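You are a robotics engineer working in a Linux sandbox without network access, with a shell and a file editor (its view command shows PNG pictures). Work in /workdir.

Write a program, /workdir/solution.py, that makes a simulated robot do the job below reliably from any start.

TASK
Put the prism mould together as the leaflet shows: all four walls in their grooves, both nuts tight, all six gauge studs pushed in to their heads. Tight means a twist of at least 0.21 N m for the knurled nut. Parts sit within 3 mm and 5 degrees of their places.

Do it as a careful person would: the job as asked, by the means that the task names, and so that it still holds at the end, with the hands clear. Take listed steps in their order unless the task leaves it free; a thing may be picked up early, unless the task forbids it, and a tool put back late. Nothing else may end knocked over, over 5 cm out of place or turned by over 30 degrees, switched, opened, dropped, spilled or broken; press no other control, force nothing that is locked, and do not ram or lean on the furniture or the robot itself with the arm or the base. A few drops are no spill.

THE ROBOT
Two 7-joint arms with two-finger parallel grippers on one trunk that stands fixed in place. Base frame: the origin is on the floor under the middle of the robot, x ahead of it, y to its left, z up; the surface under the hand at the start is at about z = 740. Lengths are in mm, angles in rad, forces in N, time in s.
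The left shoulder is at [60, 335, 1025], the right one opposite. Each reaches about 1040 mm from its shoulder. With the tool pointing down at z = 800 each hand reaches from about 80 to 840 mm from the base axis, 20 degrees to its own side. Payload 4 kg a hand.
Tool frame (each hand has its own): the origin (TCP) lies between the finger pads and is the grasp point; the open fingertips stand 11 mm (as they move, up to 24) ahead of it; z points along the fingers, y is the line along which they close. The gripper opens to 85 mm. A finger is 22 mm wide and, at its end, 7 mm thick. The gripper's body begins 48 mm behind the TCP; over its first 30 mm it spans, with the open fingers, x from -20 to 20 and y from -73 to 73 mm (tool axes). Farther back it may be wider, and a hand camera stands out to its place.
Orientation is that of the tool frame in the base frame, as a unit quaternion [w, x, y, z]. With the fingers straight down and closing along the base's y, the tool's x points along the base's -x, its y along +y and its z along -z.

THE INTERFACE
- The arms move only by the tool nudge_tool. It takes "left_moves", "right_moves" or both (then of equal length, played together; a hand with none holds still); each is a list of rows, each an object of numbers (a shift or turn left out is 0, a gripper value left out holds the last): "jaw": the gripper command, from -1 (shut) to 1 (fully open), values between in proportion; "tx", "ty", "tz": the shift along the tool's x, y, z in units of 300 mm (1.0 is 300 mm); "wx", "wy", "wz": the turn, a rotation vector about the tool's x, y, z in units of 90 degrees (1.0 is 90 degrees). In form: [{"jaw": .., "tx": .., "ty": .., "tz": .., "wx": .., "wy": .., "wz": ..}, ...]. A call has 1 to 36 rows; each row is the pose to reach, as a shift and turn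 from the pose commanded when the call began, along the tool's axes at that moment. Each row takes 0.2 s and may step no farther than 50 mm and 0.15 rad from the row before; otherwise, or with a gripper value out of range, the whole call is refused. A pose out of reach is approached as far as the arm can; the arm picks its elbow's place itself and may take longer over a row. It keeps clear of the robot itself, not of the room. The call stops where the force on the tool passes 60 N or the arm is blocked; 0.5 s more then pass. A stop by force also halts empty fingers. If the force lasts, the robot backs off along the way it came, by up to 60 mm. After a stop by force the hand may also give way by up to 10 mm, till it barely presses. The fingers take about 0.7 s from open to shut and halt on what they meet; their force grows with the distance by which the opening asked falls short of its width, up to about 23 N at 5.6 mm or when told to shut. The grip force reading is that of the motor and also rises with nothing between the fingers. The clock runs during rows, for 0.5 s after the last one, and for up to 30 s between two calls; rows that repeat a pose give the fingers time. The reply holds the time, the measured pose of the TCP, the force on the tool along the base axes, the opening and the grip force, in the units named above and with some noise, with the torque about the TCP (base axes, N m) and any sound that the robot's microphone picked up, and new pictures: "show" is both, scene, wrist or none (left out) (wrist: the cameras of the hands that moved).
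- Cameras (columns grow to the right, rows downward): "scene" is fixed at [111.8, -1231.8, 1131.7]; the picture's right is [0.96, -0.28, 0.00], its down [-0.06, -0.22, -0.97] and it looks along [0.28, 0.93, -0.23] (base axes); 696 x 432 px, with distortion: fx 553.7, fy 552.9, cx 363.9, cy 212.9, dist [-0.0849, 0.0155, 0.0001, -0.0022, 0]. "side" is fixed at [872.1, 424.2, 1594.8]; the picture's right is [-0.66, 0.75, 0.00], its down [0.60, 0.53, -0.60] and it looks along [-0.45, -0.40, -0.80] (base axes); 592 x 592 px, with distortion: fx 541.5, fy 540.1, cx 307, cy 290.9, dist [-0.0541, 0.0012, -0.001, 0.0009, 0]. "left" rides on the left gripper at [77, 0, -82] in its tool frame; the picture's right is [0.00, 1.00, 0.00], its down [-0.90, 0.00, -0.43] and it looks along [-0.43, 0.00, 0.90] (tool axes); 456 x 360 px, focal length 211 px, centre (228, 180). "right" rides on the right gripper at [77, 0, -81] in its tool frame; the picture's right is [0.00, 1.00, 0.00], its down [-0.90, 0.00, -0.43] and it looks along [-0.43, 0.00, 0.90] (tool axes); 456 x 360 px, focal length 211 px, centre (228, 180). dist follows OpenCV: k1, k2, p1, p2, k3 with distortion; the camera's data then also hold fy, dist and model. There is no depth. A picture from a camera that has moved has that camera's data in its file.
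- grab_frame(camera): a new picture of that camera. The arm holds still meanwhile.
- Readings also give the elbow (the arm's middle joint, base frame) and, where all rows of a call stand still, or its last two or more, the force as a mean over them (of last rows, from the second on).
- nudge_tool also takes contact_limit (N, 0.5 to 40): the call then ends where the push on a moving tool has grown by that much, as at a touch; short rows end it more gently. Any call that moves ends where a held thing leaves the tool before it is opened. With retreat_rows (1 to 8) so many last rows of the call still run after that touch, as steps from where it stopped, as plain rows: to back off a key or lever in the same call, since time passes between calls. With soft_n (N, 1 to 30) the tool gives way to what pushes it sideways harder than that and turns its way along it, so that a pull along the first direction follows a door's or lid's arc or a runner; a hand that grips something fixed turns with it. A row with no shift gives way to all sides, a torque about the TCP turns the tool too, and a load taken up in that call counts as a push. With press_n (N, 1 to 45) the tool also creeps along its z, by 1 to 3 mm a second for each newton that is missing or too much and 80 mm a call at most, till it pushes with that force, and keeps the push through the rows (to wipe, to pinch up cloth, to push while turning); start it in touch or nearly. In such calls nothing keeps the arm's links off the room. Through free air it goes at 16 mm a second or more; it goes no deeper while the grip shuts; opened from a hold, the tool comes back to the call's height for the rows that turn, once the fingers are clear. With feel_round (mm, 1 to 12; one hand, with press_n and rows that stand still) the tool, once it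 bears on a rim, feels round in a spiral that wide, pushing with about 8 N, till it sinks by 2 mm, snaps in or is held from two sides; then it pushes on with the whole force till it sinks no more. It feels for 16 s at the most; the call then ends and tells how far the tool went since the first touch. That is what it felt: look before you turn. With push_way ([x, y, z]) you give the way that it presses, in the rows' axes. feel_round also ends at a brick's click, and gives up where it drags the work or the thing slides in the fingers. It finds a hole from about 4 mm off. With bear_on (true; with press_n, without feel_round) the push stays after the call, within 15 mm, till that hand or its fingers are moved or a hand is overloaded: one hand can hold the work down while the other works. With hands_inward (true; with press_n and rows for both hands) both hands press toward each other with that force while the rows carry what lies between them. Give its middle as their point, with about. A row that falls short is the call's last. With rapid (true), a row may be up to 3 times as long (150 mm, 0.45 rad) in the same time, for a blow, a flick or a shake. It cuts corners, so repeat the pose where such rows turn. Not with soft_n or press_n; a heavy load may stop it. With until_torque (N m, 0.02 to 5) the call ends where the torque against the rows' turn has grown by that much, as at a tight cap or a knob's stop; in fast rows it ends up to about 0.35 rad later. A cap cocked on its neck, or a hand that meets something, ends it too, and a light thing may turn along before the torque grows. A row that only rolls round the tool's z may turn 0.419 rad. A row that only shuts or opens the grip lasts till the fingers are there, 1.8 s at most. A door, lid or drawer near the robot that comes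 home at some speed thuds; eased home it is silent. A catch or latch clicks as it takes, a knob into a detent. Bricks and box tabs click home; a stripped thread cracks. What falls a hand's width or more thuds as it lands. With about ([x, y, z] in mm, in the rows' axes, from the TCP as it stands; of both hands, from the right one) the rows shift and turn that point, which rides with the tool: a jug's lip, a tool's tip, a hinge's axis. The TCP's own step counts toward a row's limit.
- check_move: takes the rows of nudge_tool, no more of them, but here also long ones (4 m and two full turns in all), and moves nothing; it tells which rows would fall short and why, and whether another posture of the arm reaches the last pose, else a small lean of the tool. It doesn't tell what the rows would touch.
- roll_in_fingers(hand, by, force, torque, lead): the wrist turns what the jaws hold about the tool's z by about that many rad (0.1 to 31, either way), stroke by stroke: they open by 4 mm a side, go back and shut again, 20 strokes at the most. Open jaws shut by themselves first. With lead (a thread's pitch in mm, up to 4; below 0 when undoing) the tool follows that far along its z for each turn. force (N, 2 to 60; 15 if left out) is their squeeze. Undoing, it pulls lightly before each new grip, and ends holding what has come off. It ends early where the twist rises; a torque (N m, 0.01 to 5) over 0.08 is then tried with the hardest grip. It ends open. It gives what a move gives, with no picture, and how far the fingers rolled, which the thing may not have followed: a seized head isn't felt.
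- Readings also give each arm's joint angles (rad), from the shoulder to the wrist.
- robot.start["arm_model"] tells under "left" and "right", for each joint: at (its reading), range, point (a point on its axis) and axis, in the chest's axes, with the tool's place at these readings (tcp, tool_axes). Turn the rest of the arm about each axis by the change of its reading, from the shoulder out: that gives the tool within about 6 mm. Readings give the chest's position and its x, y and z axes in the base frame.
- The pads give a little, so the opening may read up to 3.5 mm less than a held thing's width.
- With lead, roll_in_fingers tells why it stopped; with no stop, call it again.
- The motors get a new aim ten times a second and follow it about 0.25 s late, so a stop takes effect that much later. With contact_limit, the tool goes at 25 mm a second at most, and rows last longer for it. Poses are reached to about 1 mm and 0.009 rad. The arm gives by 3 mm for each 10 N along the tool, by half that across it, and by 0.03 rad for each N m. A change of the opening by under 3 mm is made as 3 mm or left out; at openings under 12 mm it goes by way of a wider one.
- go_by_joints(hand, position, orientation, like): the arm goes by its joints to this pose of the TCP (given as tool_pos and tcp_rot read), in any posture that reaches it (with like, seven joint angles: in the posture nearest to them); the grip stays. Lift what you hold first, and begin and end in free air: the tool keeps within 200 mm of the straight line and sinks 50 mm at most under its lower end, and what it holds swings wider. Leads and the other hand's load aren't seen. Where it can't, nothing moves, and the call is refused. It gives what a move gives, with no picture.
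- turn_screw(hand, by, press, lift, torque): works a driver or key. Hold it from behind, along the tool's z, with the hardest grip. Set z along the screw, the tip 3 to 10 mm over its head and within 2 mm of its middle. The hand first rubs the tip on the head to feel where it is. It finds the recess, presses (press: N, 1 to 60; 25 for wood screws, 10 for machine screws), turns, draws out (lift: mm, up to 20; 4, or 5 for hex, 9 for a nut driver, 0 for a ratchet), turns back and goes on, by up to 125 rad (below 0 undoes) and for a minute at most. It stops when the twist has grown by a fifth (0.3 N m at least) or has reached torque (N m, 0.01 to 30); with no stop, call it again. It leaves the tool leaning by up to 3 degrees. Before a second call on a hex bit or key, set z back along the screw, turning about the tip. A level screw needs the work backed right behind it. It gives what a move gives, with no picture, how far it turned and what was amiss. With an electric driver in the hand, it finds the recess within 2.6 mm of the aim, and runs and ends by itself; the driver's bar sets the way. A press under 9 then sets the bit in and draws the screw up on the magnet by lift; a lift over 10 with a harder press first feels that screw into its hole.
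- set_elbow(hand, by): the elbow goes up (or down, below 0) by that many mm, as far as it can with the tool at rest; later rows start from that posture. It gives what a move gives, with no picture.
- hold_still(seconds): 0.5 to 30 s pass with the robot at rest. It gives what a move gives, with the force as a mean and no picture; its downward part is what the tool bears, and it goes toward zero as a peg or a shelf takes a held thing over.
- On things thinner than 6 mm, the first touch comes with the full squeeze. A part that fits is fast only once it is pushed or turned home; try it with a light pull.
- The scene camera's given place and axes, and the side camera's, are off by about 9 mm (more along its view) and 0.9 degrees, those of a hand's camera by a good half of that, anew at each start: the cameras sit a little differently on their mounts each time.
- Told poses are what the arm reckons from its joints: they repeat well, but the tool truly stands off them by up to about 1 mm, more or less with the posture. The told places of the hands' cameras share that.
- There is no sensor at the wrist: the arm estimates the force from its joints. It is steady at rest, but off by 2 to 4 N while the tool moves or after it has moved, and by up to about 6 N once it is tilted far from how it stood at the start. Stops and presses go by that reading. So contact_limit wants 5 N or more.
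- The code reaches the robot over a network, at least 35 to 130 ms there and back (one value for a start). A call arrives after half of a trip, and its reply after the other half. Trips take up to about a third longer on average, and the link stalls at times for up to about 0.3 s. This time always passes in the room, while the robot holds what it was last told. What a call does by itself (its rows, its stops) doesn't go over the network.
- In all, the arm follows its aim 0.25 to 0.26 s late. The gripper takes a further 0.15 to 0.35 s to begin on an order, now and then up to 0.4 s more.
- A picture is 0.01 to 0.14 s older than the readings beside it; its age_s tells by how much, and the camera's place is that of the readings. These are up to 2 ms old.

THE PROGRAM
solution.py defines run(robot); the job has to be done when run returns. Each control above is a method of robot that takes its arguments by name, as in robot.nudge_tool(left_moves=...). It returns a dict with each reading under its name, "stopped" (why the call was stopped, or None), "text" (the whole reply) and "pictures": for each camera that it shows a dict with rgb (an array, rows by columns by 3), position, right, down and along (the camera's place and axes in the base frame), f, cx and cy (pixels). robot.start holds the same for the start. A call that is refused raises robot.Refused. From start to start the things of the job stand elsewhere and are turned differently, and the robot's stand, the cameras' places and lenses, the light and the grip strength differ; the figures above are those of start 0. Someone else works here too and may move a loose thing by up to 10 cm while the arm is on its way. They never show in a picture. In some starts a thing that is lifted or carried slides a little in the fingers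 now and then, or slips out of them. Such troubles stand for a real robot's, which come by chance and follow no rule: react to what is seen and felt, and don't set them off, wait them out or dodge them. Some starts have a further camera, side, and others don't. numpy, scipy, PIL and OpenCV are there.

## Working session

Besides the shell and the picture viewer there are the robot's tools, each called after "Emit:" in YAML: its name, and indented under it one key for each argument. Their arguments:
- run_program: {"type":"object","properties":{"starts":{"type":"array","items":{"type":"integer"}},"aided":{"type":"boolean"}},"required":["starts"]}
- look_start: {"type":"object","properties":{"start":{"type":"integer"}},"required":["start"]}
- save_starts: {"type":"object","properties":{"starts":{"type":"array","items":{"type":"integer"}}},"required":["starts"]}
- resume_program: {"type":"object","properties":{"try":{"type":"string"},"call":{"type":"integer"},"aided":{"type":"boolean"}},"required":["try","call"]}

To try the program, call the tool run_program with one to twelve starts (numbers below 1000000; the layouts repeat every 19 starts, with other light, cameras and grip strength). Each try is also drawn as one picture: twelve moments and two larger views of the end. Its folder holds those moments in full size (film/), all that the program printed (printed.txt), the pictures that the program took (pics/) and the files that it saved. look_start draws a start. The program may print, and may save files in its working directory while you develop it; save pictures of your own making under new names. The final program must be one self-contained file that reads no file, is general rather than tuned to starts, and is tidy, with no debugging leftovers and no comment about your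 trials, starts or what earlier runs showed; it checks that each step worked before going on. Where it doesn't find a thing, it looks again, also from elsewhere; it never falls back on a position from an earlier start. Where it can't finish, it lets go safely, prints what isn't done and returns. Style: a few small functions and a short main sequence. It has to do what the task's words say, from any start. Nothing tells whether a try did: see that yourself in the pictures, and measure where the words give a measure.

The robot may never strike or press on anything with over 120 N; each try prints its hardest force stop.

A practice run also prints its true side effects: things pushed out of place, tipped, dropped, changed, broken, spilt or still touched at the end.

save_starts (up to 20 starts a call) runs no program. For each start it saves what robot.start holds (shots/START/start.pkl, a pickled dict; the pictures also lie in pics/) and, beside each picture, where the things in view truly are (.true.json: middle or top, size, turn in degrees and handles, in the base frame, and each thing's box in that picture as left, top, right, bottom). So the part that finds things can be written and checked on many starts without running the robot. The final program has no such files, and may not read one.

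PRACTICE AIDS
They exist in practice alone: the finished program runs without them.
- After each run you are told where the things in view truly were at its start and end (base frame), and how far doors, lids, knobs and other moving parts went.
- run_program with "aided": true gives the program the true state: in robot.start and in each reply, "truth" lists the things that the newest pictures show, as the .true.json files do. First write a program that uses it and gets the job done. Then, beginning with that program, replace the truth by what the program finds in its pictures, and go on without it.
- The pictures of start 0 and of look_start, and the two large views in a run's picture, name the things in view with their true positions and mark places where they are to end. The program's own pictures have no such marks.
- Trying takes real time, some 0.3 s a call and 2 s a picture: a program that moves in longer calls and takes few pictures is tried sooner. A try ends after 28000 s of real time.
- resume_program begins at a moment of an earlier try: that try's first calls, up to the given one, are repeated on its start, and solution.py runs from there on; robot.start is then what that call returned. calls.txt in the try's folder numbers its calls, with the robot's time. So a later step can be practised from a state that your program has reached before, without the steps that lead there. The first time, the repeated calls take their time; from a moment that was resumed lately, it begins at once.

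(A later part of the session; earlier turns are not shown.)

```bash
cd /workdir && cat build.sh && ls -la . src dev runs | head -120
```

```text
#!/bin/bash
cd /workdir; cat src/[a-z]_*.py > solution.py
for f in "$@"; do printf '\n\n' >> solution.py; cat dev/$f.py >> solution.py; done
python3 -m py_compile solution.py
.:
total 68
drwxr-xr-x 10 agent agent  4096 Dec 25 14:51 .
drwxr-xr-x 22 root  root   4096 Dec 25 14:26 ..
drwxr-xr-x  2 agent agent  4096 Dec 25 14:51 __pycache__
-rwxr-xr-x  1 agent agent   175 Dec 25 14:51 build.sh
drwxr-xr-x  2 agent agent  4096 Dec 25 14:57 dev
drwxr-xr-x  2 agent agent  4096 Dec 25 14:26 pics
drwxr-xr-x 14 agent agent  4096 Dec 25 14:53 runs
drwxr-xr-x 21 agent agent  4096 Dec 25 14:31 shots
-rw-r--r--  1 agent agent 17010 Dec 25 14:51 solution.py
drwxr-xr-x  2 agent agent  4096 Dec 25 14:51 src
drwxr-xr-x  3 agent agent  4096 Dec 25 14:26 start0
drwxr-xr-x  2 agent agent  4096 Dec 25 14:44 view

dev:
total 100
drwxr-xr-x  2 agent agent  4096 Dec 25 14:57 .
drwxr-xr-x 10 agent agent  4096 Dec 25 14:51 ..
-rw-r--r--  1 agent agent 29737 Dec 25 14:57 _lib.py
-rw-r--r--  1 agent agent  1232 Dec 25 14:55 c1.py
-rw-r--r--  1 agent agent   957 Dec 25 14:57 c2.py
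-rw-r--r--  1 agent agent  1284 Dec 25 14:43 g1.py
-rw-r--r--  1 agent agent  1748 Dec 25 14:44 g2.py
-rw-r--r--  1 agent agent  1544 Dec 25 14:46 g3.py
-rw-r--r--  1 agent agent  7782 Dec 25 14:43 geo.py
-rw-r--r--  1 agent agent  2036 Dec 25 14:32 lib0.py
-rw-r--r--  1 agent agent  1863 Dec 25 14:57 off.py
-rw-r--r--  1 agent agent   429 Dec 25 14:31 sheet.py
-rw-r--r--  1 agent agent   512 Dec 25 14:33 show.py
-rw-r--r--  1 agent agent  1857 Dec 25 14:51 t_survey.py
-rw-r--r--  1 agent agent   314 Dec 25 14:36 truth.py
-rw-r--r--  1 agent agent  1188 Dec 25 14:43 x_cam.pkl
-rw-r--r--  1 agent agent  1188 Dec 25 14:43 x_tool.pkl

runs:
total 56
drwxr-xr-x 14 agent agent 4096 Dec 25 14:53 .
drwxr-xr-x 10 agent agent 4096 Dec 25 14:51 ..
drwxr-xr-x  4 agent agent 4096 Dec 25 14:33 002_start0
drwxr-xr-x  4 agent agent 4096 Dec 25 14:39 003_start1
drwxr-xr-x  4 agent agent 4096 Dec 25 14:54 004_start0
drwxr-xr-x  4 agent agent 4096 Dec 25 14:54 004_start12
drwxr-xr-x  4 agent agent 4096 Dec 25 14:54 004_start14
drwxr-xr-x  4 agent agent 4096 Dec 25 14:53 004_start16
drwxr-xr-x  4 agent agent 4096 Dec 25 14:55 004_start2
drwxr-xr-x  4 agent agent 4096 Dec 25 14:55 004_start3
drwxr-xr-x  4 agent agent 4096 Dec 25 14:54 004_start4
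drwxr-xr-x  4 agent agent 4096 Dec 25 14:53 004_start5
drwxr-xr-x  4 agent agent 4096 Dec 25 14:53 004_start7
drwxr-xr-x  4 agent agent 4096 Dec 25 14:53 004_start8

src:
total 44
drwxr-xr-x  2 agent agent  4096 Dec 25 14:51 .
drwxr-xr-x 10 agent agent  4096 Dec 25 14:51 ..
-rw-r--r--  1 agent agent  1923 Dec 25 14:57 a_frames.py
-rw-r--r--  1 agent agent  6834 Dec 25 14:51 b_shapes.py
-rw-r--r--  1 agent agent 15210 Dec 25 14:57 c_vision.py
-rw-r--r--  1 agent agent  5770 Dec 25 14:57 d_hand.py
```

```bash
cd /workdir && cat src/a_frames.py src/b_shapes.py
```

```text
"""Assembles the prism mould in the leaflet's order: end plates, nuts, walls, gauge studs.

Every part is found in the hand cameras' pictures by fitting its edges. Poses are 4x4
matrices in mm. Long parts lie along their own x axis and are gripped across their y axis.
"""
import itertools
from functools import cached_property

import cv2
import numpy as np
from numpy.linalg import inv, norm
from scipy.ndimage import gaussian_filter1d
from scipy.spatial.transform import Rotation

TABLE = 740.0
DEG = np.pi / 180


class Trouble(Exception):
    """A step did not work out."""


# ---------------------------------------------------------------- frames

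def frame(rotation=np.eye(3), position=(0, 0, 0)):
    pose = np.eye(4)
    pose[:3, :3], pose[:3, 3] = rotation, position
    return pose


def shift(x=0.0, y=0.0, z=0.0):
    return frame(position=(x, y, z))


def turn(axis, degrees):
    c, s = np.cos(degrees * DEG), np.sin(degrees * DEG)
    i, j = {"x": (1, 2), "y": (2, 0), "z": (0, 1)}[axis]
    pose = np.eye(4)
    pose[i, i], pose[i, j], pose[j, i], pose[j, j] = c, -s, s, c
    return pose


def twist(v):
    """The pose given by a shift (mm) and a rotation vector (rad)."""
    return frame(Rotation.from_rotvec(v[3:]).as_matrix(), v[:3])


def twist_of(pose):
    return np.r_[pose[:3, 3], Rotation.from_matrix(pose[:3, :3]).as_rotvec()]


def apart(a, b):
    """Distance (mm) and angle (degrees) between two poses."""
    v = twist_of(inv(a) @ b)
    return norm(v[:3]), norm(v[3:]) / DEG


def apply(pose, points):
    return np.asarray(points, float) @ pose[:3, :3].T + pose[:3, 3]


def unit(v):
    return v / (norm(v, axis=-1, keepdims=True) + 1e-12)


def dot(a, b):
    return (a * b).sum(-1)


def spread(mm, degrees):
    """Standard deviations of a pose along and about its own axes."""
    return np.r_[np.array(mm, float), np.array(degrees, float) * DEG] + 1e-6


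DOWN = turn("y", 180)


# ---------------------------------------------------------------- shapes

def circle(radius, corners=24):
    angles = np.arange(corners) * 2 * np.pi / corners
    return radius * np.c_[np.cos(angles), np.sin(angles)]


def rectangle(x, y):
    return np.array([(-x, -y), (x, -y), (x, y), (-x, y)], float)


def edge(a, b, face1, face2, inner, spacing):
    """Samples of an edge: point, direction, the two faces' normals, weight off the outline."""
    count = max(1, int(norm(b - a) / spacing))
    return [np.r_[a + (b - a) * (k + 0.5) / count, unit(b - a), face1, face2, inner]
            for k in range(count)]


def prism(outline, low, high, axis=2, inner=1.0, ends=(0, 1), spacing=3.0):
    """Edge samples of a counter-clockwise outline drawn out along an axis."""
    def lift(uv, w):
        return np.roll(np.r_[uv, w], axis + 1)

    along = unit(np.roll(outline, -1, 0) - outline)
    out = np.c_[along[:, 1], -along[:, 0]]
    samples = []
    for i, a in enumerate(outline):
        b = outline[(i + 1) % len(outline)]
        for end in ends:
            w = (low, high)[end]
            samples += edge(lift(a, w), lift(b, w), lift(out[i], 0), lift((0, 0), 2 * end - 1),
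                            inner, spacing)
        if out[i - 1] @ along[i] < 0:
            sharp = out[i - 1] @ out[i] < 0.9
            samples += edge(lift(a, low), lift(a, high), lift(out[i - 1], 0), lift(out[i], 0),
                            inner * sharp, spacing)
    return samples


def hole(centre, normal, radius):
    normal = np.array(normal, float)
    u, v = np.roll(abs(normal), 1), np.roll(abs(normal), 2)
    return [np.r_[centre + radius * (c * u + s * v), c * v - s * u, normal, normal, 1.0]
            for c, s in circle(1, 10)]


class Shape:
    """A kind of thing: edge samples for seeing it, boxes for its bulk, and its colour."""

    def __init__(self, name, colour, samples, boxes, bevel=0.0):
        self.name, self.colour, self.bevel = name, colour, bevel
        self.samples = np.array(samples)
        self.boxes = np.array(boxes, float)
        low, high = self.boxes[0]
        grid = np.array(list(itertools.product(np.linspace(0.08, 0.92, 7), (0.3, 0.7), (0.3, 0.7))))
        self.inside = low + grid * (high - low)


GROOVES = (-75, -25, 25, 75)
GAUGE_HOLES = (-50, 0, 50)
BASE_THICKNESS = 14.0


def base_shape():
    pins = [((x - 3, y - 3, 0), (x + 3, y + 3, 55 if x * y < 0 else 20))
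            for x in (-92, 92) for y in (-88, 88)]
    return Shape("base", "dark", prism(rectangle(110, 105), -BASE_THICKNESS, 0, inner=0, spacing=4),
                 [((-110, -105, -BASE_THICKNESS), (110, 105, 0))] + pins, bevel=1.8)


def plate_shape():
    notches = [(x + dx, y) for x in GROOVES[::-1]
               for dx, y in ((5.4, 8), (5.4, 3.7), (-5.4, 3.7), (-5.4, 8))]
    outline = np.array([(-102, -8), (102, -8), (102, 8)] + notches + [(-102, 8)])
    samples = prism(outline, -20, 20)
    for sign in (-1, 1):
        for x in (-92, 92):
            samples += hole((x, 0, 20 * sign), (0, 0, sign), 3.3)
        for x in GAUGE_HOLES:
            samples += hole((x, 8 * sign, 0), (0, sign, 0), 3.2)
    cuts = [-102] + [x + dx for x in GROOVES for dx in (-5.4, 5.4)] + [102]
    lands = [((a, 0, -20), (b, 8, 20)) for a, b in zip(cuts[::2], cuts[1::2])]
    return Shape("end plate", "blue", samples, [((-102, -8, -20), (102, 3.7, 20))] + lands, bevel=0.4)


BASE = base_shape()
PLATE = plate_shape()
WALL = Shape("wall", "grey", prism(rectangle(84, 5), -20, 20), [((-84, -5, -20), (84, 5, 20))], bevel=0.4)
STUD = Shape("gauge stud", "brass",
             prism(circle(8.08, 6), -10, 10, axis=0, spacing=2)
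             + prism(circle(3, 16), 10, 33, axis=0, ends=(), spacing=2),
             [((-10, -6, -6), (10, 6, 6)), ((10, -2, -2), (35, 2, 2))])
NUT = Shape("nut", "brass", prism(circle(13.8, 32), -5, 5) + hole((0, 0, 5), (0, 0, 1), 3.2),
            [((-9.7, -9.7, -5), (9.7, 9.7, 5)), ((-13, -4.5, -5), (13, 4.5, 5)),
             ((-4.5, -13, -5), (4.5, 13, 5)), ((-6, -6, -9.7), (6, 6, -5))])
LEAFLET = Shape("leaflet", "paper", prism(rectangle(215, 152), -3, 0, ends=(1,), spacing=10),
                [((-215, -152, -3), (215, 152, 0))])


class Thing:
    def __init__(self, shape, pose):
        self.shape, self.pose = shape, pose
        self.placed = False

    @property
    def at(self):
        return self.pose[:3, 3]

    def distance(self, points):
        """How far each point is from the thing's bulk; below zero inside it."""
        local = apply(inv(self.pose), points)[:, None]
        out = np.maximum(self.shape.boxes[:, 0] - local, local - self.shape.boxes[:, 1])
        return (norm(np.maximum(out, 0), axis=2) + np.minimum(out.max(2), 0)).min(1)

    def hides(self, points, eye, margin):
        """Which points the thing, grown by the margin, covers as seen from the eye."""
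        local = apply(inv(self.pose), points)[:, None]
        ray = apply(inv(self.pose), eye) - local + 1e-9
        a = (self.shape.boxes[:, 0] - margin - local) / ray
        b = (self.shape.boxes[:, 1] + margin - local) / ray
        enter, leave = np.minimum(a, b).max(2), np.maximum(a, b).min(2)
        return ((enter < leave) & (leave > 0) & (enter < 1)).any(1)


def fingertip(opening):
    """How far the fingertips stand ahead of the TCP."""
    return np.sqrt(57.15 ** 2 - (opening / 2 - 5) ** 2) - 32.5


def hand_pieces(opening):
    """The hand as tapered blocks, each between two levels of (x range, y range, z)."""
    tip, h = fingertip(opening), opening / 2
    finger = [(11, h, h + 7, tip), (11, h, h + 8, tip - 6), (11, h, h + 14, tip - 8),
              (11, h, h + 14, tip - 37), (19.5, h, h + 33, tip - 46), (19.5, 5, 72, -85)]
    pieces = [[((-x, x), (side * a, side * b), z) for x, a, b, z in pair]
              for side in (-1, 1) for pair in zip(finger, finger[1:])]
    pieces.append([((-20, 20), (-20, 20), -48), ((-20, 20), (-42, 42), -85)])
    for xs, y, near, far in (((-57, 40), 38, -85, -125), ((60, 100), 16, -82, -120),
                             ((-40, 80), 50, -130, -180), ((-48, 48), 48, -180, -340)):
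        pieces.append([(xs, (-y, y), near), (xs, (-y, y), far)])
    return [np.array([[[(x, y, z) for y in ys] for x in xs] for xs, ys, z in piece]) for piece in pieces]


def block_points(corners, spacing):
    """Points spread through a block given by its 2 x 2 x 2 corners."""
    for axis in range(3):
        a, b = np.take(corners, 0, axis), np.take(corners, 1, axis)
        steps = np.linspace(0, 1, 2 + int(norm(b - a, axis=-1).max() / spacing))
        corners = np.stack([a + (b - a) * s for s in steps], axis)
    return corners.reshape(-1, 3)


def hand_points(opening):
    return np.vstack([block_points(piece, 7 if piece[..., 2].min() > -45 else 28)
                      for piece in hand_pieces(opening)])
```

```bash
cd /workdir && cat src/c_vision.py src/d_hand.py
```

```text
# ---------------------------------------------------------------- seeing

CAMERA_MOUNT = shift(76.8, 0, -81.5) @ turn("y", -25.47) @ turn("z", 90)
ORIENTATIONS = 12


class View:
    """One picture of a hand's camera."""

    def __init__(self, hand, picture):
        self.hand, self.focal = hand, picture["f"]
        self.centre = np.array([picture["cx"], picture["cy"]]) - 0.5
        axes = Rotation.from_matrix(np.c_[picture["right"], picture["down"], picture["along"]])
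        self.tool = frame(axes.as_matrix(), picture["position"]) @ inv(CAMERA_MOUNT)
        self.rgb = np.asarray(picture["rgb"], np.float32)
        self.free = self.beside_hand(hand.opening)

    @property
    def camera(self):
        return self.tool @ self.hand.mount

    def pixels(self, seen):
        """Pixels of points given in the camera's frame."""
        return seen[..., :2] / np.maximum(seen[..., 2:], 5) * self.focal + self.centre

    def project(self, points):
        return self.pixels(apply(inv(self.camera), points))

    def ground(self, pixels, height):
        """Where the pixels' rays meet a level plane; far away if they do not."""
        flat = (np.asarray(pixels, float) - self.centre) / self.focal
        rays = np.c_[flat, np.ones(len(flat))] @ self.camera[:3, :3].T
        return self.camera[:3, 3] + rays * (height - self.camera[2, 3]) / np.minimum(rays[:, 2:], -0.02)

    def index(self, pixels):
        """Row and column of pixels; those outside the picture fall on its border, which is not free."""
        whole = np.clip(np.rint(pixels), 0, np.array(self.rgb.shape[1::-1]) - 1).astype(int)
        return whole[..., 1], whole[..., 0]

    def beside_hand(self, opening):
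        covered = np.zeros(self.rgb.shape[:2], np.uint8)
        for piece in hand_pieces(opening + 1)[:11]:
            corners = self.pixels(apply(inv(self.hand.mount), piece.reshape(-1, 3)))
            cv2.fillConvexPoly(covered, cv2.convexHull(np.rint(corners).astype(np.int32)), 1)
        covered[[0, -1]] = covered[:, [0, -1]] = 1
        return cv2.dilate(covered, np.ones((7, 7) if self.hand.calibrated else (17, 17))) == 0

    @cached_property
    def white(self):
        """The colour of the table top."""
        grid = np.mgrid[380:760:10, -600:600:10, TABLE:TABLE + 1].reshape(3, -1).T
        where = self.index(self.project(grid))
        colours = self.rgb[where][self.free[where]]
        if len(colours) < 100:
            colours = self.rgb[self.free]
        return np.median(colours[colours.sum(1) >= np.median(colours.sum(1))], 0)

    @cached_property
    def colours(self):
        rgb = cv2.GaussianBlur(self.rgb, (0, 0), 0.8) + 1
        tint = self.hand.first_view.white
        warmth = np.log(rgb[..., 0] / rgb[..., 2] * tint[2] / tint[0])
        light = rgb.mean(2) / self.white.mean()
        return {"blue": warmth < -0.2, "brass": warmth > 0.35, "grey": abs(warmth - 0.03) < 0.17,
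                "dark": (abs(warmth) < 0.15) & (light < 0.68), "paper": (warmth > 0.045) & (light > 0.6),
                "table": (abs(warmth) < 0.07) & (light > 0.7)}

    @cached_property
    def edges(self):
        """For each direction of an edge's normal, how clearly such an edge runs near each pixel."""
        smooth = cv2.GaussianBlur(self.rgb, (0, 0), 0.9) * 180 / self.white.mean()
        dy, dx = np.gradient(smooth, axis=(0, 1))
        xx, xy, yy = dot(dx, dx), dot(dx, dy), dot(dy, dy)
        angles = np.arange(ORIENTATIONS) * np.pi / ORIENTATIONS
        slopes = [np.sqrt(abs(c * c * xx + 2 * c * s * xy + s * s * yy))
                  for c, s in zip(np.cos(angles).tolist(), np.sin(angles).tolist())]
        maps = []
        for k, slope in enumerate(slopes):
            ridge = slope - np.maximum(1.3 * slopes[k - ORIENTATIONS // 2], cv2.GaussianBlur(slope, (0, 0), 2.5))
            maps.append(cv2.dilate(np.clip(ridge / 4 * 255, 0, 255).astype(np.uint8), np.ones((2, 2))))
        return np.array(maps)

    @cached_property
    def segments(self):
        grey = np.clip(self.rgb.mean(2) * 220 / self.white.mean(), 0, 255).astype(np.uint8)
        lines = cv2.createLineSegmentDetector(quant=1.2).detect(grey)[0]
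        lines = np.zeros((0, 2, 2)) if lines is None else lines.reshape(-1, 2, 2)
        return lines[self.free[self.index(lines.mean(1))] & (norm(lines[:, 0] - lines[:, 1], axis=1) > 14)]

    def find_edges(self, pixels, normals, reach):
        """How far along each normal the picture's edge lies, and how strong it is."""
        steps = np.arange(-reach - 2, reach + 2.1, 0.25)
        lines = pixels[:, None] + steps[:, None] * normals[:, None]
        along = normals[:, None, ::-1] * (-1, 1)
        profile = sum(cv2.remap(self.rgb, (lines + k * along).astype(np.float32), None, cv2.INTER_CUBIC,
                                borderMode=cv2.BORDER_REPLICATE) for k in (-1, 0, 1))
        slope = norm(gaussian_filter1d(profile, 2.4, axis=1, order=1), axis=2) * 4 / 3
        before, peak, after = slope[:, :-2], slope[:, 1:-1], slope[:, 2:]
        merit = np.sqrt(peak) * (peak > before) * (peak >= after) * np.exp(-(steps[1:-1] / reach) ** 2)
        best = np.arange(len(pixels)), merit.argmax(1)
        before, peak, after = before[best], peak[best], after[best]
        offset = steps[1:-1][best[1]] + 0.125 * (before - after) / np.minimum(before - 2 * peak + after, -1e-6)
        return offset, peak * (merit[best] > 0)


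def visible_edges(thing, view, others):
    """The thing's edge samples that the view shows: points, outward normals in the picture,
    weights, and whether they lie on the outline."""
    samples, eye = thing.shape.samples, view.camera[:3, 3]
    point, along, face1, face2 = (samples[:, k:k + 3] for k in (0, 3, 6, 9))
    ray = unit(apply(inv(thing.pose), eye) - point)
    outline = (dot(ray, face1) > 0) != (dot(ray, face2) > 0)
    weight = np.where(outline, 1, 0.7 * samples[:, 12] * (dot(ray, face1) > 0))
    out = unit(np.cross(along, ray))
    out *= np.where(dot(out, face1 + face2) < 0, -1, 1)[:, None]
    point = point - out * (thing.shape.bevel * outline * np.maximum(dot(out, face1 + face2) - 1, 0))[:, None]
    points = apply(thing.pose, point)
    pixels = view.project(points)
    tangent = unit(view.project(apply(thing.pose, point + 0.1 * along)) - pixels)
    normals = tangent[:, ::-1] * (-1, 1)
    normals *= np.sign(dot(normals, view.project(apply(thing.pose, point + 0.1 * out)) - pixels))[:, None]
    keep = (weight > 0) & view.free[view.index(pixels)] & (abs(dot(along, ray)) < 0.97)
    keep[keep] = ~thing.hides(points[keep], eye, -0.25 - thing.shape.bevel)
    for other in others:
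        if other is not thing:
            keep[keep] = ~other.hides(points[keep], eye, 0.0)
    points, pixels, normals, weight, outline = (a[keep] for a in (points, pixels, normals, weight, outline))
    gaps = pixels[:, None] - pixels
    across, sideways = abs(dot(gaps, normals[:, None])), norm(gaps, axis=2)
    crowded = ((across > 0.5) & (across < 3) & (sideways < 3 * across) & (abs(normals @ normals.T) > 0.95)).any(1)
    return points, normals, weight * np.where(crowded, 0.3 * outline, 1), outline


def measure_edges(things, view, others, reach):
    """Edge samples of the things, with the lines in the picture on which they ought to lie."""
    points, normals, weight, outline = map(np.concatenate, zip(
        *(visible_edges(thing, view, [*things, *others]) for thing in things)))
    if len(points) == 0:
        return points, normals, weight, outline, weight, weight
    pixels = view.project(points)
    offset, strength = view.find_edges(pixels, normals, reach)
    return points, normals, weight, outline, dot(pixels, normals) + offset, np.clip((strength - 3) / 9, 0, 1)


def fit(things, views, sigma, about=None, others=(), reaches=(4, 2, 1.3), mount_sigma=None):
    """Move the things, as one body, till their edges fall on those in the pictures.

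    sigma says how far they may be off along and about the axes of the frame `about`. With
    mount_sigma the camera's mount is fitted too. Returns the share of the edges that were found.
    """
    hand = views[0].hand
    about = upright(things[0].pose) if about is None else about
    local, mount = [inv(about) @ thing.pose for thing in things], hand.mount
    prior = np.r_[sigma, np.full(6, 1e-6) if mount_sigma is None else mount_sigma, 0.25]
    state, body = np.zeros(13), about
    for reach in reaches:
        measured = [measure_edges(things, view, others, reach) for view in views]
        points = [apply(inv(body), m[0]) for m in measured]
        _, _, weight, outline, line, clarity = map(np.concatenate, zip(*measured))
        for _ in range(4):
            rows, found = [], []
            for view, point, m in zip(views, points, measured):
                to_camera = inv(view.camera) @ body
                seen = apply(to_camera, point)
                slope = np.c_[m[1], -dot(m[1], seen[:, :2]) / seen[:, 2]] * view.focal / seen[:, 2:]
                turned = slope @ to_camera[:3, :3]
                rows.append(np.c_[turned, np.cross(point, turned), -slope, -np.cross(seen, slope)])
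                found.append(dot(view.pixels(seen), m[1]))
            error = np.concatenate(found) + state[12] * outline - line
            jacobian = np.c_[np.vstack(rows), outline] * prior
            trust = weight * clarity / (1 + (error / (0.35 * reach)) ** 2) ** 2 / 0.7 ** 2
            state -= prior * np.linalg.solve((jacobian.T * trust) @ jacobian + np.eye(13),
                                             (jacobian.T * trust) @ error + state / prior)
            body = about @ twist(state[:6])
            if mount_sigma is not None:
                hand.mount = mount @ twist(state[6:12])
        for thing, pose in zip(things, local):
            thing.pose = body @ pose
    return (weight * np.minimum(2 * clarity, 1) * (abs(error) < 0.9)).sum() / (weight.sum() + 8)


def upright(pose):
    """The level frame at a pose, with its x axis turned as that of the pose."""
    return shift(*pose[:3, 3]) @ turn("z", np.arctan2(pose[1, 0], pose[0, 0]) / DEG)


def likeness(shape, poses, views, count=130):
    """For each pose, how well the pictures show the shape's edges and colour there (0 to 1)."""
    samples = shape.samples[np.random.default_rng(0).permutation(len(shape.samples))[:count]].astype(np.float32)
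    point, along, face1, face2 = (samples[:, k:k + 3] for k in (0, 3, 6, 9))
    sums = np.zeros((4, len(poses)))
    for view, first in itertools.product(views, range(0, len(poses), 1000)):
        relative = (inv(view.camera) @ poses[first:first + 1000]).astype(np.float32)
        rotation, origin = relative[:, :3, :3].transpose(0, 2, 1), relative[:, None, :3, 3]
        eye = -(rotation @ relative[:, :3, 3:])[..., 0]
        front1, front2 = eye @ face1.T > dot(point, face1), eye @ face2.T > dot(point, face2)
        seen, tangent = point @ rotation + origin, along @ rotation
        tangent = tangent[..., :2] * seen[..., 2:] - seen[..., :2] * tangent[..., 2:]
        direction = np.rint(np.arctan2(tangent[..., 0], -tangent[..., 1]) / np.pi * ORIENTATIONS).astype(int)
        where = view.index(view.pixels(seen))
        weight = np.where(front1 != front2, 1, 0.5 * samples[:, 12] * front1) * view.free[where]
        inside = view.index(view.pixels(shape.inside @ rotation + origin))
        nearness = (300 / np.maximum(origin[:, 0, 2], 200)) ** 2
        sums[:, first:first + 1000] += nearness * np.array([
            dot(weight, view.edges[(direction % ORIENTATIONS, *where)]) / 255, weight.sum(1),
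            (view.colours[shape.colour][inside] & view.free[inside]).sum(1), view.free[inside].sum(1)])
    return sums[0] / (sums[1] + 0.03 * count) * np.minimum(1, 1.5 * sums[2] / (sums[3] + 0.5))


def level_poses(positions, yaws):
    poses = np.tile(np.eye(4), (len(yaws), 1, 1))
    poses[:, :2, 3] = positions[:, :2]
    poses[:, 0, 0] = poses[:, 1, 1] = np.cos(yaws)
    poses[:, 1, 0], poses[:, 0, 1] = np.sin(yaws), -np.sin(yaws)
    return poses


def on_table(points):
    return (points[..., 0] > 230) & (points[..., 0] < 1000) & (abs(points[..., 1]) < 750)


def guesses_from_lines(shape, rest, view):
    """Poses of a long thing in which one of its long edges lies on a line of the picture."""
    low, high = shape.boxes[:, 0].min(0), shape.boxes[0, 1]
    if shape is PLATE:
        high = -low
    positions, yaws = [], []
    for _, y, z in apply(rest, [(0, y, z) for y in (low[1], high[1]) for z in (low[2], high[2])]):
        for a, b in view.ground(view.segments.reshape(-1, 2), z).reshape(-1, 2, 3):
            length = norm(b - a)
            if 0.5 * high[0] < length < 2.2 * high[0] and on_table(a) and on_table(b):
                play = max(high[0] - length / 2, 0) + 3
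                for d in (unit(b - a), unit(a - b)):
                    for slide in np.linspace(-play, play, 2 + int(play / 2.5)):
                        positions.append((a + b) / 2 + slide * d - y * np.array([-d[1], d[0], 0]))
                        yaws.append(np.arctan2(d[1], d[0]))
    return level_poses(np.reshape(positions, (-1, 3)), yaws) @ rest


def guesses_from_blobs(shape, rest, view):
    """Poses of a small thing at each patch of its colour."""
    _, _, stats, centres = cv2.connectedComponentsWithStats(np.uint8(view.colours[shape.colour] & view.free))
    places = view.ground(centres, rest[2, 3])
    area = stats[:, cv2.CC_STAT_AREA] * (norm(places - view.camera[:3, 3], axis=1) / view.focal) ** 2
    places = places[(area > 120) & (area < 2500) & on_table(places)]
    yaws = np.arange(0, 360, 360 if shape is NUT and rest[2, 2] ** 2 > 0.5 else 10) * DEG
    return level_poses(np.repeat(places, len(yaws), 0), np.tile(yaws, len(places))) @ rest


def find(shape, rests, views, count, others=(), least=0.4):
    """Up to `count` things of this shape, lying in one of the given ways, the clearest first."""
    guess = guesses_from_blobs if shape.colour == "brass" else guesses_from_lines
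    poses = []
    for view in views:
        guesses = np.concatenate([guess(shape, rest, view) for rest in rests])
        poses.append(guesses[np.argsort(-likeness(shape, guesses, [view], 60))[:400]])
    poses = np.concatenate(poses)
    scores, rivals = likeness(shape, poses, views), []
    while len(rivals) < 3 * count + 3 and len(poses) and scores.max() > 0.4 * least:
        thing = Thing(shape, poses[scores.argmax()])
        offsets = inv(thing.pose) @ poses
        alike = (norm(offsets[:, :3, 3] / (3, 1, 1), axis=1) < 5) & (offsets[:, 0, 0] > 0.9)
        if shape is WALL or shape is BASE:
            alike = norm(offsets[:, :3, 3] / (3, 1, 1), axis=1) < 5
        poses, scores = poses[~alike], scores[~alike]
        fit([thing], views, spread((5, 4, 0.2), (0, 0, 6)), others=others, reaches=(3, 2, 1.3))
        rivals.append((likeness(shape, thing.pose[None], views, 600)[0], thing))
    found = []
    for score, thing in sorted(rivals, key=lambda rival: -rival[0]):
        body = apply(thing.pose, shape.inside)
        thing.score = score
        if score > least and all(other.distance(body).min() > 0 for other in [*found, *others]):
            found.append(thing)
    return found[:count]


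# ---------------------------------------------------------------- arms

UPPER_ARM, FOREARM, WRIST_TO_TCP = 420.8, 314.3, 309.5
FULL_OPENING = 85.0


def split_turn(pose):
    """A tool's orientation as a yaw (degrees) and a lean from straight down (rotation vector)."""
    axis = np.cross((0, 0, -1), pose[:3, 2])
    lean = unit(axis) * np.arccos(np.clip(-pose[2, 2], -1, 1))
    upright = Rotation.from_rotvec(-lean).as_matrix() @ pose[:3, :3]
    return np.arctan2(-upright[1, 0], -upright[0, 0]) / DEG, lean


def tool_pose(position, yaw, lean=(0, 0, 0)):
    return twist(np.r_[position, lean]) @ turn("z", yaw) @ DOWN


def between(a, b, mm=40.0, radians=0.13, windings=0, ease=False):
    """Poses from a to b in a straight line, in steps no longer than those given."""
    (yaw_a, lean_a), (yaw_b, lean_b) = split_turn(a), split_turn(b)
    swing = (yaw_b - yaw_a + 180) % 360 - 180 + 360 * windings
    count = max(norm(b[:3, 3] - a[:3, 3]) / mm, (abs(swing) * DEG + norm(lean_b - lean_a)) / radians)
    steps = np.ones(max(1, int(np.ceil(count))))
    if ease and len(steps) > 1:
        steps = np.r_[0.4, steps, 0.4]
    return [tool_pose(a[:3, 3] + s * (b[:3, 3] - a[:3, 3]), yaw_a + s * swing, lean_a + s * (lean_b - lean_a))
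            for s in np.cumsum(steps) / steps.sum()]


class Hand:
    """One arm with its gripper and camera."""

    def __init__(self, robot, side):
        self.robot, self.side = robot, side
        self.sign = 1 if side == "left" else -1
        self.shoulder = np.add(robot.start["chest position"], robot.start["arm_model"][side]["point"][1])
        self.reply = robot.start
        self.mount, self.calibrated = CAMERA_MOUNT, False
        self.offsets = []
        self.held = self.grip = None
        self.first_view = self.view()

    def read(self, name):
        return np.array(self.reply[f"{self.side}_{name}"])

    def told_pose(self):
        w, x, y, z = self.read("tcp_rot")
        return frame(Rotation.from_quat([x, y, z, w]).as_matrix(), self.read("tool_pos"))

    @property
    def pose(self):
        """The tool's pose, made to agree with the told places of its camera."""
        told, offset = self.told_pose(), np.mean(self.offsets[-12:], 0)
        return frame(twist(offset)[:3, :3] @ told[:3, :3], told[:3, 3] + offset[:3])

    @property
    def opening(self):
        return float(self.read("grip_width"))

    @property
    def force(self):
        return self.read("ft_force")

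    def view(self):
        view, told = View(self, self.reply["pictures"][self.side]), self.told_pose()
        self.offsets.append(twist_of(frame(view.tool[:3, :3] @ told[:3, :3].T, view.tool[:3, 3] - told[:3, 3])))
        return view

    def nudge(self, steps, opening=None, **options):
        """Play poses given relative to the tool; tells whether they ran without a stop."""
        rows = []
        for step in steps:
            v = twist_of(step) / np.repeat([300, np.pi / 2], 3)
            rows.append(dict(zip(("tx", "ty", "tz", "wx", "wy", "wz"), v.tolist())))
            if opening is not None:
                rows[-1]["jaw"] = float(np.clip(2 * opening / FULL_OPENING - 1, -1, 1))
        self.reply = self.robot.nudge_tool(**{f"{self.side}_moves": rows}, **options)
        return not self.reply["stopped"]

    def look(self):
        self.nudge([np.eye(4)], show="wrist")
        return self.view()

    def set_opening(self, opening):
        self.nudge([np.eye(4)] * 2, opening)

    def follow(self, path, opening=None, **options):
        """Go through poses given in the base frame; tells whether the last one was reached."""
        for chunk in np.array_split(path, -(-len(path) // 20)):
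            if not self.nudge(inv(self.pose) @ chunk, opening, **options):
                return False
            distance, angle = apart(self.pose, chunk[-1])
            if distance > 6 or angle > 3:
                return False
        return True

    def move(self, target, mm=40.0, radians=0.13, **options):
        return self.follow(between(self.pose, target, mm, radians, ease=True), **options)

    def posture(self, pose):
        """With the elbow up: the shoulder's distance to the wrist, the wrist's bend and its spin."""
        axis = pose[:3, 2]
        span = pose[:3, 3] - WRIST_TO_TCP * axis - self.shoulder
        length = norm(span)
        along = span / length
        up = unit(np.array([0, 0, 1.0]) - along * along[2])
        cosine = np.clip((length ** 2 + FOREARM ** 2 - UPPER_ARM ** 2) / (2 * length * FOREARM), -1, 1)
        forearm = along * cosine - up * np.sqrt(1 - cosine ** 2)
        spin = np.arctan2(forearm @ pose[:3, 1], forearm @ pose[:3, 0])
        return length, np.arccos(forearm @ axis), -spin

    def strain(self, pose):
        """How awkward a pose is for the arm: 0 is easy, infinite is out of reach."""
        length, bend, spin = self.posture(pose)
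        if not 270 < length < 728 or not 0.25 < bend < 1.95 or abs(spin) > 2.88:
            return np.inf
        return max(0, length - 690) / 12 + max(0, abs(spin) - 2.5) * 4 + max(0, bend - 1.8) * 10

    def sweep(self, corners):
        """A path through the poses that turns the way round which the last joint allows."""
        spin = self.sign * self.read("joint angles")[6]
        path, here = [], self.pose
        for corner in corners:
            options = []
            for windings in (0, -1, 1):
                leg = between(here, corner, windings=windings, ease=True)
                spins = np.unwrap([spin] + [self.posture(pose)[2] for pose in [here] + leg])
                options.append((abs(spins[-1]), spins[-1], leg))
            _, spin, leg = min(options, key=lambda option: option[0])
            path, here = path + leg, corner
        return path
```

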